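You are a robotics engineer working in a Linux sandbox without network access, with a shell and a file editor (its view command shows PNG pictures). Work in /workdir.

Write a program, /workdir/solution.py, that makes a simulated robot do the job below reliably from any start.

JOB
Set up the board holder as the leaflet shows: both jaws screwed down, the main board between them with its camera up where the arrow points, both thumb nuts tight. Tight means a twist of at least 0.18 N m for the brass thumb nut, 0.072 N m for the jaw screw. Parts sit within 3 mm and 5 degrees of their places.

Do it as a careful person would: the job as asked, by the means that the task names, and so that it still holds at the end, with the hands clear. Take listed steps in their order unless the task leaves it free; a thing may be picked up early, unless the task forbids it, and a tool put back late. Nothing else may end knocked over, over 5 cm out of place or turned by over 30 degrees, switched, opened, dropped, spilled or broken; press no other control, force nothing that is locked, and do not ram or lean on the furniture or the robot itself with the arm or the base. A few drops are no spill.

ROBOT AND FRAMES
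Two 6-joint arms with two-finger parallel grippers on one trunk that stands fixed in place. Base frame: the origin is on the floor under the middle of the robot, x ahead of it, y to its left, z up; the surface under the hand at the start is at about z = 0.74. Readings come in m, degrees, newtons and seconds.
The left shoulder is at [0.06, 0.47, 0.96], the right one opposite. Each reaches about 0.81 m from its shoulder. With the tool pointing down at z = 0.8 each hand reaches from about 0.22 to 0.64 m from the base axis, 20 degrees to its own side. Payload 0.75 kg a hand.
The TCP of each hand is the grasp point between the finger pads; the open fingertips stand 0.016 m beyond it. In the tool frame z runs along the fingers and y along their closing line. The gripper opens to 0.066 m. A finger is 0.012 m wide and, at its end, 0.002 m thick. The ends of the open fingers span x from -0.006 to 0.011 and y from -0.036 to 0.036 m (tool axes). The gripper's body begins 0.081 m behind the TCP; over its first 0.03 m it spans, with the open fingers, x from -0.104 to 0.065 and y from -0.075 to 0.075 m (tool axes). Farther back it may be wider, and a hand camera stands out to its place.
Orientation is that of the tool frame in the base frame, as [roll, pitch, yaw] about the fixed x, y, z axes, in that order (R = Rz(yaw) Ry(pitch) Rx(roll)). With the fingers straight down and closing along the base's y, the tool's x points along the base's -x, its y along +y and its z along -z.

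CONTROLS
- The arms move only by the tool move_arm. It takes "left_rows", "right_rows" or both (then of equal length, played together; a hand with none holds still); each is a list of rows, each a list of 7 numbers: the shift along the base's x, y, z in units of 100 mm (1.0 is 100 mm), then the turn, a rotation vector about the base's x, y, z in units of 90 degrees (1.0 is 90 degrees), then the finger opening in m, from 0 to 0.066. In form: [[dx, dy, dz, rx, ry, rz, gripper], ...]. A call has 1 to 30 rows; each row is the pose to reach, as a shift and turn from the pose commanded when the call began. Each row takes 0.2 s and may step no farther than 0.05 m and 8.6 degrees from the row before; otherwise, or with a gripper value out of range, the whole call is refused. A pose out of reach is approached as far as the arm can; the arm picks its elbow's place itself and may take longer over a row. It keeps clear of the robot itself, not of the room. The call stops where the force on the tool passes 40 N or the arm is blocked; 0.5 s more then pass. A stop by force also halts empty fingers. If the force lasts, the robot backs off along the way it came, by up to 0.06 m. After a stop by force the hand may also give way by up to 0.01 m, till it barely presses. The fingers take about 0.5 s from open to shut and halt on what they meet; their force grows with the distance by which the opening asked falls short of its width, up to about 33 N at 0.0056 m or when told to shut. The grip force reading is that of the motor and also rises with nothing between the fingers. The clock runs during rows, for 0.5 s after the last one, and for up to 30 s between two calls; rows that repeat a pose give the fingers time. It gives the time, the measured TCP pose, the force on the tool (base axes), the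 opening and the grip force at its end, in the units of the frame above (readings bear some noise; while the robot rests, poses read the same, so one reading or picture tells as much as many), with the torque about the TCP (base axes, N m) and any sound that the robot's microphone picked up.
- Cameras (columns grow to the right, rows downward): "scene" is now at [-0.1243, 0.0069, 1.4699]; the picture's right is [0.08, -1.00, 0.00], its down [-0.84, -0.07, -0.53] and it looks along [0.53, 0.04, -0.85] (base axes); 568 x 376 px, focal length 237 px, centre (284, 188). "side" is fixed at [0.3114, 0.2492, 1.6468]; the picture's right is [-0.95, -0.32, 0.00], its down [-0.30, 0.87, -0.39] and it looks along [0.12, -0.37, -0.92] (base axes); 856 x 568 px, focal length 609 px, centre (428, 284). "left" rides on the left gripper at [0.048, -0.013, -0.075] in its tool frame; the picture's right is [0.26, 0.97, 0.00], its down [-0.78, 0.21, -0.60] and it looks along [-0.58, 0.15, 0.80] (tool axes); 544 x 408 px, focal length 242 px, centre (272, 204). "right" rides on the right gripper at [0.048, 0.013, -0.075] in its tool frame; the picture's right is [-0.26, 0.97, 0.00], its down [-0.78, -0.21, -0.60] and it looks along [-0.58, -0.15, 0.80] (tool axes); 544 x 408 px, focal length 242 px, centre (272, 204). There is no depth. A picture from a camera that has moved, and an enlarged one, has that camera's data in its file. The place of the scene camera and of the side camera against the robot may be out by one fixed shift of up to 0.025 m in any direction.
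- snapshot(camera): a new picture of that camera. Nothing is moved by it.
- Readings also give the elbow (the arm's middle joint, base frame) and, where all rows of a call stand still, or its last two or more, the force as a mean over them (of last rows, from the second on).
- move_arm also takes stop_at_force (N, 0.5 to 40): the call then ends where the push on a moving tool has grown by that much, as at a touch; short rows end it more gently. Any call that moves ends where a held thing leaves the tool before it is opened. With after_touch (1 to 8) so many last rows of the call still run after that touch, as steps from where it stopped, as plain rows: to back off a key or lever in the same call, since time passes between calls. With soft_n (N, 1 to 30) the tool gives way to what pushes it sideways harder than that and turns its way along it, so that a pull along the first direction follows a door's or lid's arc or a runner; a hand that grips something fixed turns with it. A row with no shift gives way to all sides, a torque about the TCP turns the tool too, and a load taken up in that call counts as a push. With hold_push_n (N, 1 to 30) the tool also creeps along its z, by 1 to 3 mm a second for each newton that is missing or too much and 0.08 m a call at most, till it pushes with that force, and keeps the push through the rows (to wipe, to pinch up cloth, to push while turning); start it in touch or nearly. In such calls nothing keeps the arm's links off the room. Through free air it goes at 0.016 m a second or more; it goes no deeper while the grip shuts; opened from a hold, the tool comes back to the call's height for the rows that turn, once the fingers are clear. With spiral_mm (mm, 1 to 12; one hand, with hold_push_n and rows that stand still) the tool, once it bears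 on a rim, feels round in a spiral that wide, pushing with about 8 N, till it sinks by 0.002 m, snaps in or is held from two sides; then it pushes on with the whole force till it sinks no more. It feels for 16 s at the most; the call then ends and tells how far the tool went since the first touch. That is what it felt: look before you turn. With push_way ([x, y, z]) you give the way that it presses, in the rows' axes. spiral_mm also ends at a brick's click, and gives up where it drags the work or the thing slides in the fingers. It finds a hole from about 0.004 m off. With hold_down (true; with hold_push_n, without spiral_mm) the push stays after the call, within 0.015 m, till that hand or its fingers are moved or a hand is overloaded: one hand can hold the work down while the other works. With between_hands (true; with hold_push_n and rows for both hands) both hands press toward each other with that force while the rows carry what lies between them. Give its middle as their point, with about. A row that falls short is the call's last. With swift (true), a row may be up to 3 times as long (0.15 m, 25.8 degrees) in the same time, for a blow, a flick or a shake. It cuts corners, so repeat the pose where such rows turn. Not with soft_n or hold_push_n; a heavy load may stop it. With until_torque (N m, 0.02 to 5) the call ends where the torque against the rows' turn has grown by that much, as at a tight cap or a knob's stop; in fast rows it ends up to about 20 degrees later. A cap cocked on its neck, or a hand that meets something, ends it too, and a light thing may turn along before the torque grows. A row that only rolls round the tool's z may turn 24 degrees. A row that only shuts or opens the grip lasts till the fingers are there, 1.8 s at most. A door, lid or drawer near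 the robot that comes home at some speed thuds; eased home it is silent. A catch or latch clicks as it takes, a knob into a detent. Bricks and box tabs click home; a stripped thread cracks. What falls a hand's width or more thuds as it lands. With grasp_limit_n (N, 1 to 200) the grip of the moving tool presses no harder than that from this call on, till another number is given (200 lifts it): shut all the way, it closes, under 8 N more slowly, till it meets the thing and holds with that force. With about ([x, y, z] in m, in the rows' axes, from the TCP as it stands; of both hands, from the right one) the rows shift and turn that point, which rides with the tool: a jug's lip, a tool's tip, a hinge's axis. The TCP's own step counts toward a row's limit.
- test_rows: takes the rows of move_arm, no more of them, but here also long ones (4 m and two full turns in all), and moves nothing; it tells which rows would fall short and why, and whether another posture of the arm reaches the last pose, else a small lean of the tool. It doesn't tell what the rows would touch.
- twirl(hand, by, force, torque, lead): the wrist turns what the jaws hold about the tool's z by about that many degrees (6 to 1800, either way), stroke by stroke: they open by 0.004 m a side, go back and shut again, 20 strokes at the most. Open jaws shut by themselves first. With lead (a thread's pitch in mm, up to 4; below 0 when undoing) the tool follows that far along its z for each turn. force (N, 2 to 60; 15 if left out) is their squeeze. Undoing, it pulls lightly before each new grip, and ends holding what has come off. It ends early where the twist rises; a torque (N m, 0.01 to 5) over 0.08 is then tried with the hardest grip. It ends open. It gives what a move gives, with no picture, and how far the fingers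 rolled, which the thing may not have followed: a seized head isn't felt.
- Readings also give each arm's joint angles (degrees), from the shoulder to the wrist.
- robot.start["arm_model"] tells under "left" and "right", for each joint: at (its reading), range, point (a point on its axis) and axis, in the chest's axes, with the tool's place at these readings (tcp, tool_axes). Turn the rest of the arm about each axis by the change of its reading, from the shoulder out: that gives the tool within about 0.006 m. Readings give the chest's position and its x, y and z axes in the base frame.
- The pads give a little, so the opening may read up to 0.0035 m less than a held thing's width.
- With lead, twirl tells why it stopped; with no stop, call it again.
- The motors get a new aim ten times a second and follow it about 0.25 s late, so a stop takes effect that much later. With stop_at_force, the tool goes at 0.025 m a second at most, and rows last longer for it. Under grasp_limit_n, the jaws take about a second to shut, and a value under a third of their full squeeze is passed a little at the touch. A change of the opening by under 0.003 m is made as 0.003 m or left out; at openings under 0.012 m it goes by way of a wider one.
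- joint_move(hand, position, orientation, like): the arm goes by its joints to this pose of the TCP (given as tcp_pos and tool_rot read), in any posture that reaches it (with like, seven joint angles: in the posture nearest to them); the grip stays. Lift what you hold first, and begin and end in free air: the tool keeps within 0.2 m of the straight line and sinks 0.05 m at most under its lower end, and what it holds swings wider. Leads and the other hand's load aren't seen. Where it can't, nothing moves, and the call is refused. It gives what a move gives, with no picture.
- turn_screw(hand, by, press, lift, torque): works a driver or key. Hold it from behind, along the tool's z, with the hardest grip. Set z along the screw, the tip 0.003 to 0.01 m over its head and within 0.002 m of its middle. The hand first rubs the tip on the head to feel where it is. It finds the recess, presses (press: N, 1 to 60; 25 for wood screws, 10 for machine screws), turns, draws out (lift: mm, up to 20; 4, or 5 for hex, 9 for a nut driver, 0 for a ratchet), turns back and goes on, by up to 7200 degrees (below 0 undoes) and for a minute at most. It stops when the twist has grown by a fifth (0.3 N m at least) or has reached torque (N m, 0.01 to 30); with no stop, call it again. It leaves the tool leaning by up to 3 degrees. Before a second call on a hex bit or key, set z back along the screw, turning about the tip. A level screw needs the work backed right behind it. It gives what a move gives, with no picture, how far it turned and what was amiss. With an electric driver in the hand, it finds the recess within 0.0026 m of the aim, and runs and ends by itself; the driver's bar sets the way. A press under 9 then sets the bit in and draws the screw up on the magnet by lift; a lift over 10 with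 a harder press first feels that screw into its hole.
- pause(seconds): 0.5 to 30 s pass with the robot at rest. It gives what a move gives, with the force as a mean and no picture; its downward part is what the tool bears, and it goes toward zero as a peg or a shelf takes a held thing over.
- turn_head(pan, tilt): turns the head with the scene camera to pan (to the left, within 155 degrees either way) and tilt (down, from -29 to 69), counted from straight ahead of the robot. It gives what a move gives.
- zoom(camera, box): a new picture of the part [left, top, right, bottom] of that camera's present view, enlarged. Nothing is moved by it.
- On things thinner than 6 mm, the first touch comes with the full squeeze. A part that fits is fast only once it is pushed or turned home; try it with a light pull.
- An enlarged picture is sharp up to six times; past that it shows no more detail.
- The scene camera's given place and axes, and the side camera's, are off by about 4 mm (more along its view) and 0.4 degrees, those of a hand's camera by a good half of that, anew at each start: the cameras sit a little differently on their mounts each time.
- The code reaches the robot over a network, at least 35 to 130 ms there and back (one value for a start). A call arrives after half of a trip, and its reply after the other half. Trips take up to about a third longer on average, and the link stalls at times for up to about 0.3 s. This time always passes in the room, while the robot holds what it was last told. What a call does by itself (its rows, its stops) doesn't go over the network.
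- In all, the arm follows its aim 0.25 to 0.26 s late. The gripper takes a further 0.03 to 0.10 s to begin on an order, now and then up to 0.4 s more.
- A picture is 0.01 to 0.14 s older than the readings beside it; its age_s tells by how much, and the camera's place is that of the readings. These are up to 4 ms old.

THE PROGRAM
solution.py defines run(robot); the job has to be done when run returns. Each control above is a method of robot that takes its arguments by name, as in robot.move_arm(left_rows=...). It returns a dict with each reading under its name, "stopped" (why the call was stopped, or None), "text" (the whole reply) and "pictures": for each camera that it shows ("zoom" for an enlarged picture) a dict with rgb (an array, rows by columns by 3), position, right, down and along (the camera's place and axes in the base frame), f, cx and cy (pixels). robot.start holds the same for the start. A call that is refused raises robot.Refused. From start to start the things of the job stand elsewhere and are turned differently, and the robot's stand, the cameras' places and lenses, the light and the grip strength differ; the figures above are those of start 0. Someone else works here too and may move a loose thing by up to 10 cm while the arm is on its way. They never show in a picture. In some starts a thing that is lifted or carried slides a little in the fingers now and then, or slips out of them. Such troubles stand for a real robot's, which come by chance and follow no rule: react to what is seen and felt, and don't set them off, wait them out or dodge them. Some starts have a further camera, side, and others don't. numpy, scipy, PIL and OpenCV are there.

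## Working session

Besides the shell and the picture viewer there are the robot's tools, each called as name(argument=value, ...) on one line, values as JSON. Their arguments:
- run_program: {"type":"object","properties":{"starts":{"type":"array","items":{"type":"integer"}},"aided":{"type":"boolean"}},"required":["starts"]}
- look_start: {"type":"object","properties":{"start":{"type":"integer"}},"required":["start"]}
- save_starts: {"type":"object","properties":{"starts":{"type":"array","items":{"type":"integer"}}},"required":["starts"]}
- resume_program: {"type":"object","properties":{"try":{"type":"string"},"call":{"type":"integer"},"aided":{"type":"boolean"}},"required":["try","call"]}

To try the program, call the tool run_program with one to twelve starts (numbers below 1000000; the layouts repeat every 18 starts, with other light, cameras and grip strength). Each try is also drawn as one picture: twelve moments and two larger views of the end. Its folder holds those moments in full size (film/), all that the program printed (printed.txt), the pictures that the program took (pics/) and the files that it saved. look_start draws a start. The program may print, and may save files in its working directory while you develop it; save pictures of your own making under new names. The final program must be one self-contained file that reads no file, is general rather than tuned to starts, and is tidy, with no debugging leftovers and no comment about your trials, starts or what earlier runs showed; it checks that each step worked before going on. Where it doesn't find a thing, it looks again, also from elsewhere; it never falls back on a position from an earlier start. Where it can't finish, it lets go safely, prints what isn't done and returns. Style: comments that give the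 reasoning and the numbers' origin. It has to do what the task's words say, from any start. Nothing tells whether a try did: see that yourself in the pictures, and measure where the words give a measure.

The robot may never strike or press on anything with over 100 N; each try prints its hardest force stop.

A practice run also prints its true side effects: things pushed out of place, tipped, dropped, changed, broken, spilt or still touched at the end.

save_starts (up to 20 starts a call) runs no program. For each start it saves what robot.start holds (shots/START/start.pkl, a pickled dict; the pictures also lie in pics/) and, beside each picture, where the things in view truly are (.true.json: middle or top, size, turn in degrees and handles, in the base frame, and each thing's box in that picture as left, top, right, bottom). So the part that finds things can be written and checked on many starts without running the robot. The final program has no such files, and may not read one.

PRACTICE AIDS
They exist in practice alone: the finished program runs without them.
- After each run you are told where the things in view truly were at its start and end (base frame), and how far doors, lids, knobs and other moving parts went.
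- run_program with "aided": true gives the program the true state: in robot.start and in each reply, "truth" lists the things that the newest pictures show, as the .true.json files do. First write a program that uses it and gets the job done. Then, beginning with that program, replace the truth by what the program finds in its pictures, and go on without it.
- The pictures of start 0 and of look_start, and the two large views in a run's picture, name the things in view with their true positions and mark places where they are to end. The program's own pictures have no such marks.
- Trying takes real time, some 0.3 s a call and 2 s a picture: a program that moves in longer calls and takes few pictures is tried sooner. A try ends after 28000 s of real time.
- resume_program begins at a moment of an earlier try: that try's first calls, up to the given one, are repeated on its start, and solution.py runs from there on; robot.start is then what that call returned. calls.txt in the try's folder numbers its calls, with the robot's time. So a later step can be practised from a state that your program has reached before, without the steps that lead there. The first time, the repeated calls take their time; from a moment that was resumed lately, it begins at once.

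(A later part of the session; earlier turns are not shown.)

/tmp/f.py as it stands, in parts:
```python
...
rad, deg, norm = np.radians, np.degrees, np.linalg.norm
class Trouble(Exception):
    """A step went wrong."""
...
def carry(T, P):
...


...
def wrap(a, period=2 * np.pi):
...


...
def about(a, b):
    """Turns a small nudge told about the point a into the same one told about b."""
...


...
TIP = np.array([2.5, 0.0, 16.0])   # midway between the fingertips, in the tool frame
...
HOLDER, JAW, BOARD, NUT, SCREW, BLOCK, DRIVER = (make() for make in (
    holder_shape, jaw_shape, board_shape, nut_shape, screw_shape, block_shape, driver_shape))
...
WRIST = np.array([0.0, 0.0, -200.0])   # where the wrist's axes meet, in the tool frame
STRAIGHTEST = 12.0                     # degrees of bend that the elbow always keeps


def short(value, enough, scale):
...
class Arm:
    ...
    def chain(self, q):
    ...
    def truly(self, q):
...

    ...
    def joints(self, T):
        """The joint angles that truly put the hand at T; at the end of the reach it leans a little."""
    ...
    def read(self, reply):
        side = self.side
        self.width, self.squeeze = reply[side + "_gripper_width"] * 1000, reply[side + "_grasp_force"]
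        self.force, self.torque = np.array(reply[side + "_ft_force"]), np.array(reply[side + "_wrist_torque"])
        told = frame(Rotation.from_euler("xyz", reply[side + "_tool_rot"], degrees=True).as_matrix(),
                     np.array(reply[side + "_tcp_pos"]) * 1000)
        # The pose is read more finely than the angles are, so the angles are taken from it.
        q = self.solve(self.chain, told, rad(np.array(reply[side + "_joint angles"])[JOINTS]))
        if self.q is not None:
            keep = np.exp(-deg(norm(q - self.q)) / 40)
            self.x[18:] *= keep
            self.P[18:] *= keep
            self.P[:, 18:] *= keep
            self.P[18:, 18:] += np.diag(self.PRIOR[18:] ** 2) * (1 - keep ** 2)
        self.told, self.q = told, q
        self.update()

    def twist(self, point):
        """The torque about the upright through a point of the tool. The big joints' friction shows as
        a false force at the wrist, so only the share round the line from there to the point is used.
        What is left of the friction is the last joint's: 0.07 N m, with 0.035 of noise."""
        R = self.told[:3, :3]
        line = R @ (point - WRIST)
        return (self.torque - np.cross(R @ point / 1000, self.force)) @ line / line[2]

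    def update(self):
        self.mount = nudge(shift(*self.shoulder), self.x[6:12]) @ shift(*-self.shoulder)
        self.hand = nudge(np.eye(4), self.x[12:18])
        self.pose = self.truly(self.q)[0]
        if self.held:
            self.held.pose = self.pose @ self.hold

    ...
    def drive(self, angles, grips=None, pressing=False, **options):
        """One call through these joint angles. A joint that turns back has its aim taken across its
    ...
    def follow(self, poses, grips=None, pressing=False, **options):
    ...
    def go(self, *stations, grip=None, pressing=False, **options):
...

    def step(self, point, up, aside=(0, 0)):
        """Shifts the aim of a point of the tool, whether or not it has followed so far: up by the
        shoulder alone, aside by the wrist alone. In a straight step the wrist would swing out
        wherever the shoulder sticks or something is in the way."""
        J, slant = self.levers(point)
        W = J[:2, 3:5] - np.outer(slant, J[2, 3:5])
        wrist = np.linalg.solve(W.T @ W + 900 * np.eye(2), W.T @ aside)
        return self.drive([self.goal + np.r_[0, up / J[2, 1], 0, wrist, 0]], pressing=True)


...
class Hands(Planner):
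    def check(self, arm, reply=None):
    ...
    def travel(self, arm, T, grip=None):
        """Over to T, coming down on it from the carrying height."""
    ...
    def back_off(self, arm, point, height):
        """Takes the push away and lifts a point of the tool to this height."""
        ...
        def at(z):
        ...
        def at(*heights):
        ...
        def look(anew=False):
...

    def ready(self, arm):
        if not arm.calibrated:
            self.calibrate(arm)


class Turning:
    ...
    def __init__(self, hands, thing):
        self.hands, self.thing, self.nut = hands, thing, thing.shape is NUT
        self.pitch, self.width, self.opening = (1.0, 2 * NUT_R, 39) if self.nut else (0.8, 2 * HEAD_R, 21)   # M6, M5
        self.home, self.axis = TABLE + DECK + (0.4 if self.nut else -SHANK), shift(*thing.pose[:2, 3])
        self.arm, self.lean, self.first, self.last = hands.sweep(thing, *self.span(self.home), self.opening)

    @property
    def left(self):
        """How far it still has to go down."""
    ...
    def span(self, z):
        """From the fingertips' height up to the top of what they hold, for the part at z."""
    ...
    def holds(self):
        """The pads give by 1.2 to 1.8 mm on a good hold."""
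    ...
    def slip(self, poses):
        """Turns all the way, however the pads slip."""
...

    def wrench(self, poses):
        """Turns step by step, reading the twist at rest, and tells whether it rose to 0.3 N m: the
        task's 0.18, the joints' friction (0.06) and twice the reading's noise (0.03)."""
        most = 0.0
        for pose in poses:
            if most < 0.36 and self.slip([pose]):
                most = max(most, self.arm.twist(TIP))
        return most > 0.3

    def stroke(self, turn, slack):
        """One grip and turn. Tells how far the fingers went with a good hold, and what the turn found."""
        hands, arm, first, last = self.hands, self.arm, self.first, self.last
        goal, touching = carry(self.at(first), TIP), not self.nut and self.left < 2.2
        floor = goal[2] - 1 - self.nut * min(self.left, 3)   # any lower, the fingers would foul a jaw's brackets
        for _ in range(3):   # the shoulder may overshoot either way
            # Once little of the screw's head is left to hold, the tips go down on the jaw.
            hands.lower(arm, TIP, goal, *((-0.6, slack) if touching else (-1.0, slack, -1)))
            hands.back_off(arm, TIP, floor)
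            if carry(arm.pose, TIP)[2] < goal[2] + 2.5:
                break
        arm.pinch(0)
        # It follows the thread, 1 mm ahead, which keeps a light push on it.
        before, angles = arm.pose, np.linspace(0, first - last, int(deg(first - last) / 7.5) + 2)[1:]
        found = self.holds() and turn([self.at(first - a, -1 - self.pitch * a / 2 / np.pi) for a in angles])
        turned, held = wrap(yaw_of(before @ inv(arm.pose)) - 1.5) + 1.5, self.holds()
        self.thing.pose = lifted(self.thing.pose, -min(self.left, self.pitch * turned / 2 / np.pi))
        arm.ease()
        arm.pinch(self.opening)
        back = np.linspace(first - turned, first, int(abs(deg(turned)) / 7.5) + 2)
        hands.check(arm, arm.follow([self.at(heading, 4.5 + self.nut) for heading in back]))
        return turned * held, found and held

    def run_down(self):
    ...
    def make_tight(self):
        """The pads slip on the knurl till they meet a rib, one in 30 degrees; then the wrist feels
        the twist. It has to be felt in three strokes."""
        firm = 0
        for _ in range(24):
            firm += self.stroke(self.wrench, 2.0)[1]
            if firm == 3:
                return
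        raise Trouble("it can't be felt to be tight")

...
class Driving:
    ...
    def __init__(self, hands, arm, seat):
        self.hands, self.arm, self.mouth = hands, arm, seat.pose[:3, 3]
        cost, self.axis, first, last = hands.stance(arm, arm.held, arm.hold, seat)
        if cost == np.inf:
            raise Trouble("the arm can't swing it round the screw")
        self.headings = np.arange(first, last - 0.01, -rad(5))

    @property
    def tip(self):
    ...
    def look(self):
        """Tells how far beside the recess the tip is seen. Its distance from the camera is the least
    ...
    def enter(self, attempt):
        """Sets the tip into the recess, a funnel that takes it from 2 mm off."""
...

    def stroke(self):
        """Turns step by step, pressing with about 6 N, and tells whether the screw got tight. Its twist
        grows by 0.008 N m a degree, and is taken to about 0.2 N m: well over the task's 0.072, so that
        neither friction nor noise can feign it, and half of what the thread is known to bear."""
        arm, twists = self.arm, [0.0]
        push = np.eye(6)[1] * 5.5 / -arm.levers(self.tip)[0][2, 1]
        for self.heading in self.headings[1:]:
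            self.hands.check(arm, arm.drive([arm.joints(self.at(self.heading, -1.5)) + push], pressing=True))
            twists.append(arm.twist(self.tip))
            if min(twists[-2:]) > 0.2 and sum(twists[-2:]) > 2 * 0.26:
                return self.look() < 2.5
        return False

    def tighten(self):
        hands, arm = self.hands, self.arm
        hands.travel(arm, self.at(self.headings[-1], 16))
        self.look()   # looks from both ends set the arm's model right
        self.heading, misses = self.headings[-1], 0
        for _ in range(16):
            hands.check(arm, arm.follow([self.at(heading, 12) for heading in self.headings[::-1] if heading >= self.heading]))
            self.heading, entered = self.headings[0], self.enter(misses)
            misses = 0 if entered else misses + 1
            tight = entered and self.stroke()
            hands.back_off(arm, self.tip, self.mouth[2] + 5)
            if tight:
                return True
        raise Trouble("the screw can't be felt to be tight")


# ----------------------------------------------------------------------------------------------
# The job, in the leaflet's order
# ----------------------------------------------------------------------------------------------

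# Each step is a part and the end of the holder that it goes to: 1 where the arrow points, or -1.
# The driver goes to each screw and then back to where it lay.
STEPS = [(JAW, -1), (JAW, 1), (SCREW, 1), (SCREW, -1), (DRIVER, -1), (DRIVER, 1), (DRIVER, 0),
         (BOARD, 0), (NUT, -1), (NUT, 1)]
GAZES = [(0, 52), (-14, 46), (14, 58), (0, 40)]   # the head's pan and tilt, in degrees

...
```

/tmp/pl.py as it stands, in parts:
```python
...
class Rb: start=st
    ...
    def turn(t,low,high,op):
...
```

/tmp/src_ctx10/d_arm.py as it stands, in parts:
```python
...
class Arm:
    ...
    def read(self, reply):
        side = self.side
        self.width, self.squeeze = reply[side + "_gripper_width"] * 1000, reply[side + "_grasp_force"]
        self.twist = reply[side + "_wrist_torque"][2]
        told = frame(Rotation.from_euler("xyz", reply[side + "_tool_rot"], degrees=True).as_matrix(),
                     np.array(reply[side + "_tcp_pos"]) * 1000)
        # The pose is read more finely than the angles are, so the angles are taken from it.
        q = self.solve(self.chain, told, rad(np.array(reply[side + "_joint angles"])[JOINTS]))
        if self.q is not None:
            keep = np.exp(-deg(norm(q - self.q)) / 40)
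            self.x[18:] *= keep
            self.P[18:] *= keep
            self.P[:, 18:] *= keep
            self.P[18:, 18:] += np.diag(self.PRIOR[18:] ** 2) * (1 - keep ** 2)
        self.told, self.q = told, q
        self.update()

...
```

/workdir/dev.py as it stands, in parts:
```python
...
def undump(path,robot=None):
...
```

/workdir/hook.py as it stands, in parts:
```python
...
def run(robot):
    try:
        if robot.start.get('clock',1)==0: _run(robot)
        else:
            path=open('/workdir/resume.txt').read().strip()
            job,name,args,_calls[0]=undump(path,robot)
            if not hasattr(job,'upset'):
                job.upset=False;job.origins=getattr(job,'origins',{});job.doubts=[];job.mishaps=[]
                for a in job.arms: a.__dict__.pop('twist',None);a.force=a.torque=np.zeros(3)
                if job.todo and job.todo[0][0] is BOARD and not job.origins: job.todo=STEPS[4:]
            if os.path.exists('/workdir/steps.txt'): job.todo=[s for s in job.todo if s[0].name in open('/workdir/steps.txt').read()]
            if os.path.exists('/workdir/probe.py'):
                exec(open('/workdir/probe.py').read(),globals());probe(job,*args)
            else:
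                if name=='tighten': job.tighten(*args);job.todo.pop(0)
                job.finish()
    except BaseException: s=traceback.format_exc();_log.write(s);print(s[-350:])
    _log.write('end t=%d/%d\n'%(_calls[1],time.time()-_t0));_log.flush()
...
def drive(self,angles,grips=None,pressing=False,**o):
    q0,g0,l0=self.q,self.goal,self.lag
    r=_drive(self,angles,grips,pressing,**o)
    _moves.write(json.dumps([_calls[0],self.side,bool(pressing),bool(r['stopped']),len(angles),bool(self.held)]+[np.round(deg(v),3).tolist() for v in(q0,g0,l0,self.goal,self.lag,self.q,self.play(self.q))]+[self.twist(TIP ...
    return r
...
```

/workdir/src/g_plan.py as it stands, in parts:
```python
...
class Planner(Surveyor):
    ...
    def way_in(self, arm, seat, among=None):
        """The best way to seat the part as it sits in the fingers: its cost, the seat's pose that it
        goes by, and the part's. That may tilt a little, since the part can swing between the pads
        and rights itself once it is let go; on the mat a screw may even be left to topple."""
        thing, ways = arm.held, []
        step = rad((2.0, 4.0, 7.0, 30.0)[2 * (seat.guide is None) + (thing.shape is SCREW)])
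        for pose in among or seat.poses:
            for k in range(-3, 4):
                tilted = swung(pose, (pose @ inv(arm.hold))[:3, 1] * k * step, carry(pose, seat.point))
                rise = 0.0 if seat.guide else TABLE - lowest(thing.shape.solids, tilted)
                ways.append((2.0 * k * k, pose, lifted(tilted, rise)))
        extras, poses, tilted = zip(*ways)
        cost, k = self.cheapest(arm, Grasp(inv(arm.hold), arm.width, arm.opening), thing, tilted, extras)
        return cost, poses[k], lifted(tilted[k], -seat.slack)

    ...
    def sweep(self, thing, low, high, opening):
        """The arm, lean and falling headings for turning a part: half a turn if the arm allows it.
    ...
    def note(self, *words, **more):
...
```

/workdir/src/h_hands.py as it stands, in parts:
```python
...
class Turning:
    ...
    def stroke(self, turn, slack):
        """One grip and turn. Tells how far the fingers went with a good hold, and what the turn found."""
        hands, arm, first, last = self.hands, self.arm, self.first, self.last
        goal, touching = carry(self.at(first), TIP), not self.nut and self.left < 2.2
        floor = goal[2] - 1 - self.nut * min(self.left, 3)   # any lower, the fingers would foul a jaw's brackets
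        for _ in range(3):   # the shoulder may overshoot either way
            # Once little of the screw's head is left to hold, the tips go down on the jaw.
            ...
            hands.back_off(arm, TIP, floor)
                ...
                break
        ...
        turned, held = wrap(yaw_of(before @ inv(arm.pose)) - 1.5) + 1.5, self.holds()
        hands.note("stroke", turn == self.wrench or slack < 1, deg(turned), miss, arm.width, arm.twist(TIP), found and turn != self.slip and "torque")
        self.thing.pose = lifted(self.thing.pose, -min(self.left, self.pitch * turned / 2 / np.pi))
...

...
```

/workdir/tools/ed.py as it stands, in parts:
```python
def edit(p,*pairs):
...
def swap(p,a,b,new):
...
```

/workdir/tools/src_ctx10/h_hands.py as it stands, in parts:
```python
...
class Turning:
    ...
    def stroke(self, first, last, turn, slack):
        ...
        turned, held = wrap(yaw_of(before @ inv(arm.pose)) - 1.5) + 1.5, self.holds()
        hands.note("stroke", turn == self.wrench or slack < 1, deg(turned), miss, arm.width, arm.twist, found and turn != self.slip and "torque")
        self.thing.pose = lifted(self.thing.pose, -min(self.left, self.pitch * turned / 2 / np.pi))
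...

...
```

```bash
cd /workdir; python - <<'E'
exec(open('tools/ed.py').read())
edit('d_arm.py',("""        self.force, self.torque = np.array(reply[side + "_ft_force"]), np.array(reply[side + "_wrist_torque"])
""","""        self.twist = reply[side + "_wrist_torque"][2]
        self.force, self.torque = np.array(reply[side + "_ft_force"]), np.array(reply[side + "_wrist_torque"])   #dbg
"""),
("""STRAIGHTEST = 12.0                     # degrees of bend that the elbow always keeps
""","""STRAIGHTEST = 12.0                     # degrees of bend that the elbow always keeps
STIFFNESS = np.array([43, 265, 227, 10.4, 37, 10.4])   # N m a radian, roughly, as the joints give way
"""),
("""    def step(self, point, up""","""    def lead(self, q, point, force):
        \"\"\"How far the aims must lie beyond these angles for a point of the tool to press with this force.\"\"\"
        T, J = self.truly(q)
        return force @ (about(T[:3, 3], carry(T, point)) @ J)[:3] / 1000 / STIFFNESS

    def step(self, point, up"""))
swap('d_arm.py','    def twist(self, point):','    def update(self):','')
swap('h_hands.py','    def wrench(self, poses):','    def stroke(self, turn','''    def wrench(self, poses):
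        """Turns step by step, reading the twist at rest, and tells whether it passed the task's 0.18 N m
        by more than the reading's noise (0.035). It goes on to 0.33 if the pads hold that."""
        most = 0.0
        for pose, idle in zip(poses, self.idle):
            if most < 0.33 and self.slip([pose]):
                most = max(most, self.arm.twist - idle)
        self.hands.note("twist", most)
        return most > 0.22

''')
edit('h_hands.py',("miss, arm.width, arm.twist(TIP), found","miss, arm.width, arm.twist, found"),
("""        before, angles = arm.pose, np.linspace(0, first - last, int(deg(first - last) / 7.5) + 2)[1:]
        found = self.holds() and turn([self.at(first - a, -1 - self.pitch * a / 2 / np.pi) for a in angles])
""","""        before = arm.pose
        found = self.holds() and turn([self.at(first - a, -1 - self.pitch * a / 2 / np.pi) for a in self.angles])
"""),
("""        hands, arm, first, last = self.hands, self.arm, self.first, self.last
""","""        hands, arm, first = self.hands, self.arm, self.first
"""),
("""        back = np.linspace(first - turned, first, int(abs(deg(turned)) / 7.5) + 2)
        hands.check(arm, arm.follow([self.at(heading, 4.5 + self.nut) for heading in back]))
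        return turned * held, found and held
""","""        self.swing_back(turned)
        return turned * held, found and held

    def swing_back(self, turned):
        headings = np.linspace(self.first - turned, self.first, int(abs(deg(turned)) / 7.5) + 2)
        self.hands.check(self.arm, self.arm.follow([self.at(heading, 4.5 + self.nut) for heading in headings]))
"""),
("""        self.arm, self.lean, self.first, self.last = hands.sweep(thing, *self.span(self.home), self.opening)
""","""        self.arm, self.lean, self.first, self.last = hands.sweep(thing, *self.span(self.home), self.opening)
        self.angles = np.linspace(0, self.first - self.last, int(deg(self.first - self.last) / 7.5) + 2)[1:]
        self.idle = None
"""),
("""        firm = 0
        for _ in range(24):""","""        firm, self.idle = 0, self.hands.idle_twists(self.arm, [self.at(self.first - a, 5.5) for a in self.angles])
        self.swing_back(self.angles[-1])
        for _ in range(24):"""),
("""    def ready(self, arm):""","""    def idle_twists(self, arm, poses):
        \"\"\"The twist that the wrist reads at each step of a turn through free air. It is the joints'
        friction, which changes smoothly along the way and reaches 0.3 N m where the hand leans far.\"\"\"
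        twists = []
        for T in poses:
            self.check(arm, arm.follow([T], pressing=True))
            twists.append(arm.twist)
        self.note("idle", np.array(twists))
        return np.convolve(np.pad(twists, 2, "reflect"), np.array([1, 2, 3, 2, 1]) / 9, "valid")

    def ready(self, arm):"""))
swap('h_hands.py','''    def stroke(self):
        """Turns step by step, pressing''',None,'''    def stroke(self):
        """Turns step by step, pressing with 10 N, and tells whether the screw got tight. Its twist grows
        by 0.05 N m a step. What that has over 0.17, more than friction and noise can feign, is summed;
        so it ends at about 0.35 N m, or after some more steps if the handle slips earlier."""
        arm = self.arm

        def aim(heading, press):
            q = arm.joints(self.at(heading, -2.5))
            return q + arm.lead(q, self.tip, -press * self.axis[:3, 2])

        self.hands.check(arm, arm.drive([aim(self.heading, press) for press in (5, 7.5, 10)], pressing=True))
        for self.heading, idle in zip(self.headings[1:], self.idle):
            self.hands.check(arm, arm.drive([aim(self.heading, 10)], pressing=True))
            self.excess += max(0.0, arm.twist - idle - 0.17)
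            self.hands.note("  turn", round(deg(wrap(self.heading))), arm.twist - idle, arm.force, arm.held.pose[:3, 3] - self.mouth, np.round(deg(arm.q - arm.joints(self.at(self.heading, -2.5))), 1), globals().get('probe_truth', str)())
            if self.excess > 0.4:
                return self.look() < 2.5
        return False

    def swing_back(self):
        self.hands.check(self.arm, self.arm.follow([self.at(h, 12) for h in self.headings[::-1] if h >= self.heading]))
        self.heading = self.headings[0]

    def tighten(self):
        hands, arm, misses = self.hands, self.arm, 0
        hands.travel(arm, self.at(self.headings[0], 16))
        self.look()   # looks from both ends set the arm's model right
        self.idle = hands.idle_twists(arm, [self.at(heading, 12) for heading in self.headings[1:]])
        self.look()
        for _ in range(16):
            self.swing_back()
            misses = 0 if self.enter(misses) else misses + 1
            tight = not misses and self.stroke()
            hands.back_off(arm, self.tip, self.mouth[2] + 5)
            if tight:
                return True
        raise Trouble("the screw can't be felt to be tight")
''')
edit('h_hands.py',("""        self.headings = np.arange(first, last - 0.01, -rad(5))
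""","""        self.headings = np.arange(first, last - 0.01, -rad(5))
        self.heading, self.idle, self.excess = self.headings[-1], None, 0.0
"""))
edit('g_plan.py',("            for k in range(-3, 4):","            for k in np.arange(-3, 3.1, 0.25 if thing.shape is DRIVER else 1):"))
s=open('hook.py').read()
s=s.replace("self.twist(TIP)","self.twist").replace("a.__dict__.pop('twist',None);","")
open('hook.py','w').write(s)
E
python build.py /tmp/f.py
```

```text
2218 lines
```

resume_program(try="070_start18", call=931, aided=true)

```text
start 18: the program ran to its end; ended at 1436 s after 299 calls; force stops 0; side effects: none; picture: runs/104_start18/film.png
truly, at the start (base frame, m): blue holder jaw middle [0.502, 0.169, 0.748], turned 127.0 degrees; blue holder jaw middle [0.485, -0.204, 0.748], turned 13.0 degrees; green main board middle [0.334, 0.076, 0.742], turned -103.0 degrees; jaw screw middle [0.42, 0.205, 0.755], turned -90.0 degrees; jaw screw middle [0.42, 0.169, 0.755], turned -90.0 degrees; brass thumb nut middle [0.412, -0.186, 0.746], turned -58.0 degrees; brass thumb nut middle [0.444, -0.312, 0.746], turned 1.0 degrees; stubby screwdriver middle [0.328, 0.217, 0.756], turned -102.0 degrees; leaflet middle [0.748, -0.065, 0.873], turned -100.0 degrees
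truly, at the end (base frame, m): blue holder jaw middle [0.486, 0.042, 0.762], turned 90.0 degrees; blue holder jaw middle [0.485, -0.097, 0.762], turned -90.0 degrees; green main board middle [0.334, 0.076, 0.742], turned -103.0 degrees; jaw screw middle [0.485, -0.115, 0.759], turned 5.0 degrees; jaw screw middle [0.485, 0.06, 0.759], turned -24.0 degrees; brass thumb nut middle [0.412, -0.186, 0.746], turned -58.0 degrees; brass thumb nut middle [0.444, -0.312, 0.746], turned 1.0 degrees; stubby screwdriver middle [0.327, 0.218, 0.756], turned -104.0 degrees; yellow screwdriver middle [0.368, -0.735, 0.81], turned 137.0 degrees
```

```bash
cd /workdir; grep -v '  step\|reg \|survey\|spot\|grip' runs/104_start18/log.txt | cut -c1-150
```

```text
c931 == mount driver -1 t=0/0
c942 plan 10.06 left 34.50 True
c944 == pick left driver (h77 l-43) t=1132/14
c967 held 0.67 110 [-7.8 1.2 1.9 1.5 9.1 -5.2] #3
c967 stance 2.98 4.00 20.00 -100.00
c971 held 0.69 116 [0.4 -3.5 0.7 -1.9 -1.2 9.3] #4
c971 tip [-0.7 -2.8 2.9] [44.9 4.5 52.2]
c995 idle [0.18 0.10 0.20 0.15 0.09 0.13 0.10 0.09 0.08 0.03 -0.03 -0.06 -0.02 0.01 0.01 0.02 0.06 0.06 0.05 0.07 0.08 0.07 0.11 0.12]
c997 held 0.67 110 [-0.3 0.2 -0.1 0.9 -0.2 8.3] #5
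c997 tip [-0.5 2.3 -0.9] [45.1 4.2 52.2]
c1001 held 0.72 110 [0.0 -0.2 -0.2 0.4 -0.4 12.1] #6
c1001 tip [-0.9 -0.4 6.9] [45.2 4.0 52.3]
c1015 held 0.73 107 [-0.1 -0.1 -0.0 0.4 -0.3 7.7] #7
c1015 tip [0.2 0.1 -2.2] [45.4 3.9 52.2]
c1017   turn 15 0.01 [6.8 -7.1 7.6] [-10.4 -0.1 -2.6] [-0.9 -0.9 0.1 298.0 51.6 5.7] 36.0 8.0
c1018   turn 10 0.03 [5.3 -8.5 7.7] [-10.5 0.8 -2.7] [-0.7 -0.9 0.2 275.0 57.3 5.7] 36.0 8.0
c1019   turn 5 -0.05 [5.7 -8.1 6.4] [-10.7 1.7 -3.0] [-0.6 -1.0 0.7 257.8 40.1 17.2] 36.0 8.0
c1020   turn 0 0.03 [5.2 -7.7 6.6] [-10.3 2.6 -3.6] [-0.5 -0.9 0.7 246.4 51.6 17.2] 36.0 10.0
c1021   turn -5 0.01 [6.1 -7.0 5.1] [-10.4 3.4 -3.9] [-0.3 -0.8 0.7 223.5 68.8 17.2] 36.0 10.0
c1022   turn -10 0.04 [3.4 -6.2 5.2] [-9.7 4.4 -3.9] [-0.3 -0.8 0.8 200.5 68.8 17.2] 36.0 8.0
c1023   turn -15 0.07 [4.0 -5.8 4.5] [-9.2 5.0 -3.9] [-0.1 -0.7 0.7 149.0 91.7 68.8] 36.0 3.0
c1024   turn -20 0.12 [5.3 -7.0 3.9] [-8.8 6.1 -3.9] [-0.1 -0.8 0.9 131.8 85.9 57.3] 36.0 -2.0
c1025   turn -25 0.19 [3.1 -6.4 3.9] [-8.0 6.8 -4.0] [-0.1 -0.7 1.0 68.8 91.7 108.9] 36.0 -7.0
c1026   turn -30 0.30 [5.4 -6.8 4.2] [-7.6 7.7 -4.0] [-0.1 -0.7 0.7 57.3 114.6 103.1] 36.0 -12.0
c1027   turn -35 0.33 [6.9 -9.0 3.0] [-7.2 8.1 -3.9] [-0.1 -0.8 1.0 -11.5 97.4 149.0] 36.0 -18.0
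c1028   turn -40 0.40 [7.1 -9.2 3.0] [-6.6 9.1 -4.0] [-0.4 -0.8 1.0 28.6 97.4 51.6] 36.0 -24.0
c1030 held 0.72 118 [6.6 -9.1 0.9 -7.7 -5.8 10.2] #8
c1030 tip [0.2 -0.5 -3.0] [36.0 0.8 57.8]
c1032 == mount driver 1 t=1223/108
c1032 plan 24.48 left 34.50 False
c1032 == put left [445.0 -157.6 747.5] t=1223/109
c1059 plan 11.51 right 34.50 True
c1062 neighbour 0.88 [1.2 -0.4 -0.9 0.3 0.2 -7.8]
c1062 == pick right driver (h147 l-43) t=1268/147
c1077 held 0.68 113 [-1.4 -1.9 -0.3 6.2 -3.2 -2.6] #11
c1077 stance 5.10 7.00 105.00 -15.00
c1081 held 0.73 109 [0.4 0.4 1.4 -0.9 -1.2 -10.3] #12
c1081 tip [-0.1 -1.7 11.0] [42.9 2.1 53.1]
c1105 idle [0.18 0.17 0.06 0.16 0.06 0.03 0.03 0.04 0.03 0.02 0.00 -0.06 -0.04 -0.03 0.01 0.05 0.04 0.05 0.09 0.07 0.09 0.16 0.14 0.19]
c1107 held 0.72 114 [-0.1 -0.0 0.3 -0.6 -0.8 -4.0] #13
c1107 tip [0.9 -1.1 7.4] [42.8 2.0 52.9]
c1111 held 0.71 111 [0.0 0.1 -0.2 -1.0 -0.7 -7.4] #14
c1111 tip [3.4 0.9 8.9] [42.9 1.9 53.1]
c1131 held 0.74 111 [0.1 -0.2 -0.1 -1.1 -0.7 -7.2] #15
c1131 tip [-0.3 0.2 -2.3] [43.1 1.9 53.0]
c1133   turn 100 -0.06 [11.2 8.4 6.3] [1.3 -11.5 -2.5] [0.8 -0.8 -0.1 -298.0 34.4 -22.9] 36.0 -24.0
c1134   turn 95 -0.04 [10.6 6.9 5.3] [0.8 -12.2 -2.7] [0.7 -0.9 0.0 -303.7 40.1 -17.2] 36.0 -24.0
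c1135   turn 90 0.03 [9.6 6.2 5.3] [-0.3 -12.0 -2.7] [0.4 -0.8 0.1 -263.6 57.3 -22.9] 36.0 -24.0
c1136   turn 85 0.08 [6.9 3.9 6.5] [-1.4 -12.0 -2.8] [0.2 -0.8 0.2 -252.1 63.0 -0.0] 36.0 -24.0
c1137   turn 80 -0.01 [4.3 1.8 8.5] [-2.4 -11.8 -2.8] [0.0 -0.6 0.0 -234.9 91.7 17.2] 36.0 -24.0
c1138   turn 75 0.07 [3.8 0.7 7.8] [-3.3 -11.0 -2.7] [-0.1 -0.7 0.3 -200.5 91.7 -5.7] 36.0 -24.0
c1139   turn 70 0.09 [4.5 0.8 7.0] [-4.0 -10.3 -2.6] [-0.1 -0.8 0.9 -143.2 63.0 -34.4] 36.0 -24.0
c1140   turn 65 0.03 [4.4 1.5 6.7] [-4.8 -9.2 -2.8] [-0.2 -0.7 0.6 -137.5 91.7 -11.5] 36.0 -24.0
c1141   turn 60 0.04 [4.3 1.2 6.9] [-5.8 -8.3 -2.6] [-0.2 -0.7 0.7 -85.9 91.7 -34.4] 36.0 -24.0
c1142   turn 55 0.01 [4.4 1.9 6.6] [-6.3 -7.7 -2.9] [-0.3 -0.9 1.3 22.9 63.0 -126.1] 36.0 -24.0
c1143   turn 50 -0.00 [4.2 1.3 8.0] [-6.9 -6.8 -2.7] [-0.2 -0.8 0.9 11.5 80.2 -63.0] 36.0 -24.0
c1144   turn 45 0.01 [5.9 2.9 6.0] [-7.5 -6.1 -3.6] [-0.1 -0.6 0.8 34.4 85.9 -68.8] 37.0 -24.0
c1145   turn 40 0.03 [2.2 1.7 3.6] [-7.9 -5.2 -3.6] [-0.0 -0.6 0.9 57.3 68.8 -45.8] 37.0 -24.0
c1146   turn 35 0.05 [-6.8 -6.0 14.0] [-6.8 -3.2 -3.9] [0.2 -0.4 0.7 22.9 51.6 17.2] 34.0 -24.0
c1147   turn 30 0.15 [-5.6 -6.1 12.5] [-7.0 -2.6 -4.0] [0.1 -0.6 1.2 57.3 -0.0 -22.9] 29.0 -24.0
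c1148   turn 25 0.21 [-3.3 -2.7 10.2] [-7.1 -1.6 -3.9] [0.1 -0.5 0.8 80.2 17.2 -11.5] 24.0 -24.0
c1149   turn 20 0.24 [-3.5 -4.5 11.3] [-7.4 -1.1 -4.2] [0.1 -0.5 1.0 85.9 -0.0 -17.2] 19.0 -24.0
c1150   turn 15 0.25 [-3.4 -4.3 10.7] [-7.6 -0.5 -4.2] [-0.1 -0.6 1.1 120.3 -28.6 -45.8] 14.0 -24.0
c1151   turn 10 0.26 [-2.2 -5.0 11.0] [-7.7 0.1 -4.1] [-0.1 -0.6 1.0 131.8 -28.6 -57.3] 9.0 -24.0
c1152   turn 5 0.36 [-3.2 -6.3 13.2] [-8.5 0.3 -4.2] [-0.2 -0.6 0.7 166.2 -11.5 -80.2] 6.0 -24.0
c1154 held 0.72 106 [8.9 0.1 1.2 0.1 -8.4 0.0] #16
c1154 tip [0.4 -0.2 -3.2] [34.9 1.1 56.7]
c1157 == mount driver 0 t=1360/241
c1157 plan 10.35 right 34.50 False
c1157 == put right [195.0 17.6 747.5] t=1360/243
c1186 plan 0.33 left 35 True
c1188 == pick left driver (h-28 l0) t=1396/276
c1203 held 0.78 97 [0.6 -0.8 -3.6 -10.2 3.1 -0.3] #19
c1203 == put left [311.4 171.3 746.5] t=1409/284
end t=1433/306
```

```bash
cd /workdir; cat > /tmp/t2.py <<'E'
exec(open('/workdir/dev.py').read())
job,*_=undump('runs/101_start18/ck1005_x.pkl');A={a.side:a for a in job.arms}
M={m[0]:m for m in map(json.loads,open('runs/104_start18/moves.txt'))}
for c in [*range(972,996,3),1013,1016,*range(1017,1029,2),*range(1082,1106,3),1129,1132,*range(1133,1153,3)]:
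    m=M[c];arm=A[m[1]];q=rad(m[11]);T,J=arm.chain(q);tq,F=np.array(m[-2]),np.array(m[-1])
    y=T[:3,1];h=np.arctan2(-y[0],y[1]);B=exp(UP*h).T
    Jt=(about(T[:3,3],carry(T,[44,2,53]))@J)[:3]/1000
    print(c,int(deg(h)),'F',(B@F).round(1),'M',B@tq,'tau10',-10*Jt[2],'e',(np.array(m[9])-np.array(m[11])),'lag',np.array(m[10])[1:3])
E
python /tmp/t2.py
```

```text
972 10 F [  7.3 -17.1  -5.2] M [ 0.16 -0.05  0.18] tau10 [-0.    5.88  3.18  1.27 -0.09  0.05] e [ 0.57 -1.16  0.5  -0.79  0.65  0.53] lag [-1.07  0.4 ]
975 -5 F [  9.8 -11.5  -5.8] M [ 0.2  -0.02  0.15] tau10 [-0.    5.91  3.37  1.01  0.11  0.06] e [ 0.73 -1.11  0.11 -0.81  0.79  0.51] lag [-1.02  0.4 ]
978 -21 F [12.9 -7.8 -5.7] M [0.23 0.07 0.1 ] tau10 [-0.    5.94  3.51  0.71  0.44  0.06] e [ 0.63 -1.38  0.44 -0.88  0.5   0.78] lag [-0.98  0.4 ]
981 -36 F [13.7 -2.4 -6.6] M [0.15 0.19 0.03] tau10 [-0.    5.94  3.58  0.35  0.86  0.05] e [ 0.82 -1.14  0.03 -1.46  0.77  1.85] lag [-0.96  0.4 ]
984 -52 F [-10.9  -2.6   1.5] M [ 0.08 -0.1  -0.02] tau10 [-0.    5.9   3.55 -0.02  0.98  0.03] e [ 0.55 -1.43  0.44 -1.82  0.    1.86] lag [ 0.95 -0.4 ]
987 -67 F [-9.6 -5.1  0.9] M [ 0.22 -0.11  0.02] tau10 [-0.    5.86  3.43 -0.36  0.67  0.01] e [ 0.54 -1.82  0.94 -1.4  -0.56  1.28] lag [ 0.97 -0.4 ]
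990 -82 F [-7.4 -9.7  0.9] M [ 0.21 -0.04  0.05] tau10 [-0.    5.79  3.25 -0.63  0.32 -0.01] e [ 0.62 -1.84  1.22 -0.61 -1.11  0.55] lag [ 1.01 -0.4 ]
993 -96 F [ -6.5 -13.1   0.7] M [0.22 0.03 0.07] tau10 [-0.    5.75  3.05 -0.82  0.04 -0.03] e [ 0.44 -2.41  2.16 -0.38 -1.45 -0.07] lag [ 1.06 -0.4 ]
1013 14 F [-0.3 -1.5  3.8] M [0.21 0.15 0.21] tau10 [-0.    5.86  3.08  1.38 -0.2   0.05] e [-0.05  0.26 -0.19 -0.03 -0.19 -0.02] lag [1.09 0.4 ]
1016 17 F [ 2.5 -0.9 19.7] M [-0.15 -0.07 -0.2 ] tau10 [-0.    5.83  3.07  1.26 -0.13  0.04] e [ 0.98  1.98  0.92  2.45 -0.32 -0.22] lag [1.09 0.4 ]
1017 13 F [ 5.  -8.5  7.6] M [0.15 0.14 0.16] tau10 [-0.    5.81  3.12  1.17 -0.08  0.04] e [ 0.85  2.21  0.79  0.97 -0.67 -0.16] lag [-1.07  0.4 ]
1019 2 F [ 5.4 -8.3  6.4] M [0.11 0.07 0.1 ] tau10 [-0.    5.82  3.25  1.04  0.04  0.04] e [ 0.58  2.36  0.15  0.88 -0.23 -0.3 ] lag [-1.03  0.4 ]
1021 -7 F [ 7.  -6.1  5.1] M [0.11 0.13 0.14] tau10 [-0.    5.83  3.35  0.88  0.18  0.05] e [ 0.33  2.09  0.27  0.48 -0.47 -0.36] lag [-1.   0.4]
1023 -18 F [ 5.6 -4.3  4.5] M [0.22 0.16 0.17] tau10 [-0.    5.84  3.44  0.71  0.37  0.05] e [ 0.07  2.01  0.22  0.7  -0.54 -1.26] lag [-0.97  0.4 ]
1025 -28 F [ 5.8 -4.1  3.9] M [0.13 0.23 0.25] tau10 [-0.    5.85  3.5   0.5   0.63  0.05] e [ 0.06  2.07 -0.04  0.82 -0.06 -1.95] lag [-0.95  0.4 ]
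1027 -39 F [11.1 -2.5  3. ] M [0.03 0.07 0.32] tau10 [-0.    5.84  3.52  0.26  0.9   0.04] e [ 0.11  2.1  -0.02  0.86  0.24 -2.58] lag [-0.94  0.4 ]
1082 97 F [  5.  -16.1  -4.9] M [0.07 0.12 0.18] tau10 [-0.    5.44  2.93 -0.98 -0.12 -0.05] e [-0.15 -0.67  0.61  0.78 -0.18 -0.07] lag [-1.02  0.4 ]
1085 82 F [  9.  -11.9  -6. ] M [0.07 0.07 0.16] tau10 [-0.    5.47  3.14 -0.8   0.12 -0.04] e [-0.1  -0.71  0.45  0.49 -0.09  0.44] lag [-0.96  0.4 ]
1088 67 F [10.6 -8.1 -6.8] M [0.2  0.08 0.03] tau10 [-0.    5.52  3.34 -0.55  0.46 -0.02] e [-0.28 -0.61  0.38  0.3   0.15  0.35] lag [-0.92  0.4 ]
1091 52 F [13.1 -3.2 -5.4] M [0.14 0.15 0.02] tau10 [-0.    5.56  3.46 -0.27  0.84 -0.01] e [-0.17 -0.72  0.21 -0.36  0.36  1.01] lag [-0.89  0.4 ]
1094 38 F [ 9.  -0.3 -5.5] M [ 0.05 -0.07 -0.04] tau10 [-0.    5.57  3.51  0.04  1.04 -0.01] e [-0.08 -0.57 -0.09  0.74  0.74 -0.29] lag [-0.88  0.4 ]
1097 23 F [-8.1 -4.   1.4] M [ 0.17 -0.15  0.05] tau10 [-0.    5.56  3.45  0.35  0.73 -0.  ] e [-0.23 -0.41 -0.37  2.13  0.86 -2.03] lag [ 0.9 -0.4]
1100 9 F [-8.  -7.3  1. ] M [ 0.2  -0.03  0.09] tau10 [-0.    5.51  3.3   0.62  0.35  0.01] e [-0.13 -0.26 -0.95  1.7   1.2  -1.38] lag [ 0.93 -0.4 ]
1103 -5 F [ -6.5 -10.    0.6] M [ 0.1  -0.08  0.16] tau10 [-0.    5.48  3.1   0.87  0.04  0.02] e [-0.14 -0.36 -0.79  1.47  0.83 -1.19] lag [ 0.98 -0.4 ]
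1129 101 F [-0.5 -3.   7.4] M [0.41 0.22 0.26] tau10 [-0.    5.43  2.81 -1.05 -0.24 -0.06] e [ 0.13  0.16  0.96  0.02 -0.5  -0.37] lag [ 1.04 -0.4 ]
1132 104 F [ 4.4 -5.7 16.9] M [-0.05 -0.36 -0.22] tau10 [-0.    5.43  2.85 -0.91 -0.15 -0.04] e [-1.1   1.59  1.55 -2.01 -0.4  -0.38] lag [1.03 0.4 ]
1133 100 F [  6.3 -12.5   6.3] M [ 0.08 -0.13  0.09] tau10 [-0.    5.4   2.9  -0.84 -0.08 -0.03] e [-0.78  2.04  0.93 -0.92 -0.54  0.42] lag [-1.01  0.4 ]
1136 84 F [ 4.5 -6.5  6.5] M [0.31 0.11 0.18] tau10 [-0.    5.4   3.07 -0.7   0.14 -0.02] e [-0.26  1.97  0.64 -0.67 -0.6  -0.  ] lag [-0.96  0.4 ]
1139 68 F [ 2.4 -3.9  7. ] M [0.42 0.3  0.13] tau10 [-0.    5.42  3.23 -0.51  0.42 -0.02] e [ 0.13  2.07  0.05 -1.02 -0.17  0.63] lag [-0.91  0.4 ]
1142 53 F [ 4.1 -2.4  6.6] M [0.27 0.39 0.02] tau10 [-0.    5.45  3.35 -0.27  0.77 -0.02] e [ 0.34  2.09 -0.3  -2.09  0.55  2.19] lag [-0.88  0.4 ]
1145 37 F [ 2.8 -0.   3.6] M [ 0.09 -0.12  0.  ] tau10 [-0.    5.47  3.4   0.01  0.98 -0.01] e [ 0.02  1.88  0.09 -0.73  0.74  0.75] lag [-0.88  0.4 ]
1148 22 F [-4.1 -1.2 10.2] M [ 0.17 -0.03  0.24] tau10 [-0.    5.49  3.36  0.3   0.72 -0.01] e [-0.13  1.71  0.13  0.85  1.1   0.19] lag [ 0.89 -0.4 ]
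1151 8 F [-2.9 -4.6 11. ] M [ 0.24 -0.05  0.33] tau10 [-0.    5.47  3.24  0.54  0.39 -0.  ] e [ 0.11  1.86 -0.06  1.64  1.33  0.99] lag [ 0.92 -0.4 ]
```

```bash
cd /workdir; python - <<'E'
exec(open('tools/ed.py').read())
edit('d_arm.py',("[43, 265, 227, 10.4, 37, 10.4]","[150, 265, 230, 37, 37, 10]"))
edit('h_hands.py',("self.check(arm, arm.follow([T], pressing=True))\n            twists","self.check(arm, arm.follow([T]))\n            twists"),
("hands.travel(arm, self.at(self.headings[0], 16))\n        self.look()   # looks from both ends set the arm's model right\n",
 "hands.travel(arm, self.at(self.headings[0], 26))\n        self.look()   # looks from both ends set the arm's model right\n        hands.check(arm, arm.go(self.at(self.headings[0], 12)))\n"),
("np.round(deg(arm.q - arm.joints(self.at(self.heading, -2.5))), 1)","arm.q * 0 + np.r_[deg(arm.q - arm.joints(self.at(self.heading, -2.5)))[:3], (arm.q - arm.joints(self.at(self.heading, -2.5)))[3:]]"),
("(5, 7.5, 10)","(4, 6, 8)"),("aim(self.heading, 10)","aim(self.heading, 8)"),("pressing with 10 N","pressing with 8 N"))
E
python build.py /tmp/f.py
```

```text
2219 lines
```

resume_program(try="070_start18", call=931, aided=true)

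```text
start 18: the program ran to its end; ended at 1443 s after 293 calls; force stops 0; side effects: none; picture: runs/105_start18/film.png
truly, at the start (base frame, m): blue holder jaw middle [0.502, 0.169, 0.748], turned 127.0 degrees; blue holder jaw middle [0.485, -0.204, 0.748], turned 13.0 degrees; green main board middle [0.334, 0.076, 0.742], turned -103.0 degrees; jaw screw middle [0.42, 0.205, 0.755], turned -90.0 degrees; jaw screw middle [0.42, 0.169, 0.755], turned -90.0 degrees; brass thumb nut middle [0.412, -0.186, 0.746], turned -58.0 degrees; brass thumb nut middle [0.444, -0.312, 0.746], turned 1.0 degrees; stubby screwdriver middle [0.328, 0.217, 0.756], turned -102.0 degrees; leaflet middle [0.748, -0.065, 0.873], turned -100.0 degrees
truly, at the end (base frame, m): blue holder jaw middle [0.485, 0.042, 0.762], turned 90.0 degrees; blue holder jaw middle [0.485, -0.097, 0.762], turned -90.0 degrees; green main board middle [0.334, 0.076, 0.742], turned -103.0 degrees; jaw screw middle [0.485, -0.115, 0.759], turned 2.0 degrees; jaw screw middle [0.485, 0.061, 0.759], turned -30.0 degrees; brass thumb nut middle [0.412, -0.186, 0.746], turned -58.0 degrees; brass thumb nut middle [0.444, -0.312, 0.746], turned 1.0 degrees; stubby screwdriver middle [0.323, 0.214, 0.756], turned -102.0 degrees; yellow screwdriver middle [0.368, -0.735, 0.81], turned 137.0 degrees
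```

```bash
cd /workdir; grep -v '  step\|reg \|survey\|spot\|grip' runs/105_start18/log.txt | cut -c1-150
```

```text
c931 == mount driver -1 t=0/0
c942 plan 9.44 left 34.50 True
c944 == pick left driver (h78 l-43) t=1134/16
c965 held 0.68 115 [-8.6 1.5 0.6 3.5 10.6 -5.7] #3
c965 stance 2.55 4.00 20.00 -100.00
c969 held 0.71 116 [0.6 -3.1 0.5 -1.5 -1.0 13.6] #4
c969 tip [-0.9 2.3 12.2] [43.7 5.6 53.9]
c994 idle [0.13 0.12 0.07 0.11 0.07 0.08 0.11 0.10 0.04 0.02 0.04 -0.02 -0.04 -0.01 0.02 0.02 0.04 0.04 0.07 0.03 0.07 0.15 0.12 0.03]
c996 held 0.70 114 [-0.3 -0.0 -0.2 0.8 -0.5 12.9] #5
c996 tip [-0.6 2.0 10.1] [43.8 5.4 54.1]
c1000 held 0.74 119 [-0.1 -0.2 0.1 0.5 -0.8 14.5] #6
c1000 tip [2.9 -0.4 7.7] [43.8 5.2 54.0]
c1015 held 0.70 110 [-0.2 -0.2 -0.0 0.6 -0.5 13.8] #7
c1015 tip [0.1 0.2 -2.1] [44.0 5.1 53.9]
c1017   turn 15 0.08 [10.2 -15.4 0.1] [0.3 0.8 -2.3] [-0.3 -0.0 -0.1 0.6 0.3 1.0] 36.0 8.0
c1018   turn 10 0.07 [10.0 -14.0 0.5] [-0.3 0.2 -2.3] [-0.1 0.2 -0.6 0.4 0.8 1.1] 36.0 8.0
c1019   turn 5 -0.03 [9.6 -14.5 -0.1] [-1.3 0.5 -2.0] [-0.0 -0.1 -0.1 0.4 0.6 1.0] 36.0 8.0
c1020   turn 0 0.01 [8.6 -13.1 -0.7] [-2.0 0.9 -1.8] [0.05 -0.08 -0.19 0.54 0.87 0.68] 36.0 8.0
c1021   turn -5 0.04 [8.7 -12.6 -0.5] [-3.7 2.4 -3.2] [0.1 -0.1 0.0 0.6 1.1 0.7] 36.0 8.0
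c1022   turn -10 0.04 [7.5 -11.2 -0.2] [-3.6 2.5 -3.4] [0.1 -0.1 0.1 0.4 1.1 0.8] 36.0 8.0
c1023   turn -15 0.08 [8.2 -11.6 -0.7] [-3.9 3.4 -3.4] [0.1 -0.0 -0.2 0.5 1.7 0.9] 36.0 5.0
c1024   turn -20 0.10 [8.3 -11.0 -0.9] [-4.4 4.0 -3.3] [0.1 -0.3 0.4 0.0 1.2 1.6] 36.0 0.0
c1025   turn -25 0.17 [7.7 -10.4 0.0] [-4.6 4.7 -3.4] [-0.0 -0.3 0.2 0.8 1.5 0.7] 36.0 -5.0
c1026   turn -30 0.14 [5.2 -8.1 0.1] [-4.3 5.4 -3.3] [-0.1 -0.4 0.3 0.3 1.5 1.3] 36.0 -10.0
c1027   turn -35 0.24 [7.6 -8.7 0.5] [-4.8 6.1 -3.4] [-0.1 -0.5 0.6 -0.2 1.4 1.9] 36.0 -14.0
c1028   turn -40 0.24 [5.4 -6.1 -1.5] [-4.8 6.9 -3.4] [-0.4 -0.5 0.5 0.2 1.6 1.3] 36.0 -20.0
c1029   turn -45 0.43 [-6.1 4.4 8.7] [-4.0 7.6 -3.2] [-0.5 -0.4 0.3 -0.2 1.8 1.8] 36.0 -24.0
c1030   turn -50 0.47 [-7.5 7.7 11.1] [-3.1 7.2 -3.4] [-0.5 -0.3 0.2 -0.5 1.6 2.0] 36.0 -29.0
c1032 held 0.71 118 [3.2 -7.3 0.5 -5.9 -3.0 12.4] #8
c1032 tip [0.1 -0.4 -3.0] [37.6 2.6 57.9]
c1035 == mount driver 1 t=1226/104
c1035 plan 24.39 left 34.50 False
c1035 == put left [445.0 -157.6 747.5] t=1226/105
c1062 plan 10.90 right 34.50 True
c1064 == pick right driver (h149 l-42) t=1272/144
c1079 held 0.70 120 [0.3 -0.1 -0.8 -7.6 4.4 0.6] #11
c1079 stance 5.24 7.00 105.00 -15.00
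c1083 held 0.69 125 [-1.3 23.9 -0.4 22.0 0.3 3.7] #12
c1083 tip [-2.5 23.1 19.0] [25.2 -4.9 67.7]
c1108 idle [0.07 0.03 0.02 0.05 0.02 0.05 0.02 0.04 0.03 0.01 0.00 0.03 -0.06 -0.01 0.00 0.00 -0.01 -0.02 0.02 0.01 0.02 0.04 0.06 0.02]
c1110 held 0.63 99 [0.3 -0.1 -0.5 0.6 0.5 5.7] #13
c1110 tip [-0.3 -1.0 12.0] [25.0 -4.9 68.3]
c1114 held 0.66 105 [0.1 -0.0 -0.3 0.4 0.3 5.8] #14
c1114 tip [1.0 -0.6 5.0] [25.2 -5.0 68.6]
c1127 held 0.63 100 [-0.0 0.3 0.3 0.9 0.6 5.2] #15
c1127 tip [-0.3 0.1 -2.0] [24.8 -5.0 68.4]
c1129   turn 100 0.03 [17.8 12.0 1.0] [-0.4 -0.4 -2.2] [0.15 0.13 -0.35 -0.35 0.46 -0.49] 36.0 -30.0
c1130   turn 95 -0.02 [16.2 11.6 0.4] [-0.6 -2.2 -2.1] [0.09 -0.07 -0.02 -0.52 0.43 -0.28] 36.0 -30.0
c1131   turn 90 0.01 [15.9 9.4 1.5] [-1.0 -2.5 -2.1] [-0.03 -0.27 0.42 -0.25 0.18 -0.53] 36.0 -30.0
c1132   turn 85 -0.01 [15.4 9.4 -0.3] [-1.1 -3.7 -2.1] [0.01 -0.32 0.45 -0.56 0.30 -0.39] 36.0 -30.0
c1133   turn 80 -0.00 [15.0 9.7 -0.6] [-2.0 -4.7 -2.0] [-0.1 -0.7 1.1 -0.4 -0.0 -0.4] 36.0 -30.0
c1134   turn 75 0.01 [14.9 10.0 0.4] [-2.4 -4.5 -2.0] [-0.10 -0.46 0.73 -0.31 0.37 -0.41] 36.0 -30.0
c1135   turn 70 0.02 [14.1 9.6 1.4] [-2.8 -4.4 -2.0] [-0.05 -0.52 0.83 -0.33 0.29 -0.30] 36.0 -30.0
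c1136   turn 65 0.03 [12.3 8.6 1.2] [-3.1 -4.1 -2.0] [-0.03 -0.46 0.71 -0.28 0.42 -0.22] 36.0 -30.0
c1137   turn 60 0.01 [12.0 7.3 3.6] [-3.2 -3.4 -1.8] [0.00 -0.30 0.37 -0.27 0.68 0.01] 36.0 -30.0
c1138   turn 55 -0.01 [12.0 8.1 2.3] [-3.4 -3.1 -1.9] [-0.04 -0.42 0.61 -0.00 0.46 -0.42] 36.0 -30.0
c1139   turn 50 0.00 [11.2 8.5 1.5] [-3.7 -2.9 -1.7] [0.01 -0.40 0.55 -0.03 0.53 -0.28] 36.0 -30.0
c1140   turn 45 -0.03 [13.4 10.0 0.7] [-4.1 -2.6 -1.8] [0.1 -0.7 1.2 0.0 -0.1 -0.2] 36.0 -30.0
c1141   turn 40 -0.01 [11.7 9.6 1.5] [-4.5 -2.3 -2.0] [-0.1 -0.6 1.0 0.5 0.1 -0.7] 36.0 -30.0
c1142   turn 35 -0.02 [11.3 8.7 1.8] [-5.5 -2.6 -2.9] [0.2 -0.6 1.1 -0.0 0.1 -0.2] 37.0 -30.0
c1143   turn 30 0.02 [7.5 8.0 1.9] [-6.0 -2.3 -3.0] [0.1 -0.6 1.1 0.2 0.1 -0.4] 37.0 -30.0
c1144   turn 25 0.03 [10.4 9.3 0.8] [-6.2 -1.7 -2.6] [0.3 -0.6 1.1 0.1 0.1 -0.4] 35.0 -30.0
c1145   turn 20 0.09 [-8.2 -7.0 8.2] [-6.3 -1.2 -2.8] [0.29 -0.42 0.77 0.23 0.39 -0.87] 30.0 -30.0
c1146   turn 15 0.18 [-5.4 -5.0 6.8] [-6.2 -1.0 -2.9] [0.3 -0.4 0.8 0.3 0.3 -1.1] 25.0 -30.0
c1147   turn 10 0.16 [-6.3 -4.7 6.3] [-6.3 -0.5 -2.9] [0.4 -0.5 1.0 0.2 0.1 -1.1] 20.0 -30.0
c1148   turn 5 0.27 [-6.7 -5.6 5.6] [-6.1 0.1 -3.2] [0.4 -0.4 0.7 0.3 0.1 -1.2] 15.0 -30.0
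c1149   turn 0 0.24 [-6.8 -6.5 5.4] [-5.6 -0.6 -3.4] [0.4 -0.5 1.2 -0.1 -0.3 -1.2] 11.0 -30.0
c1150   turn -5 0.29 [-5.7 -6.9 5.3] [-5.3 -1.9 -3.7] [0.3 -0.5 1.1 0.1 -0.2 -1.8] 7.0 -30.0
c1151   turn -10 0.41 [-8.2 -8.5 7.4] [-4.5 -2.0 -3.9] [0.3 -0.5 1.3 -0.2 -0.5 -1.8] 2.0 -30.0
c1153 held 0.67 100 [5.1 1.8 0.0 1.8 -3.9 4.3] #16
c1153 tip [0.4 -0.5 -3.8] [20.2 -2.6 69.5]
c1155 == mount driver 0 t=1371/247
c1155 plan 10.36 right 34.50 False
c1155 == put right [195.0 17.6 747.5] t=1371/248
c1184 plan 0.67 left 35 True
c1186 == pick left driver (h-32 l0) t=1406/273
c1197 held 0.77 89 [0.1 1.0 -0.5 6.7 -5.1 0.3] #19
c1197 == put left [311.2 171.1 746.5] t=1416/280
end t=1441/302
```

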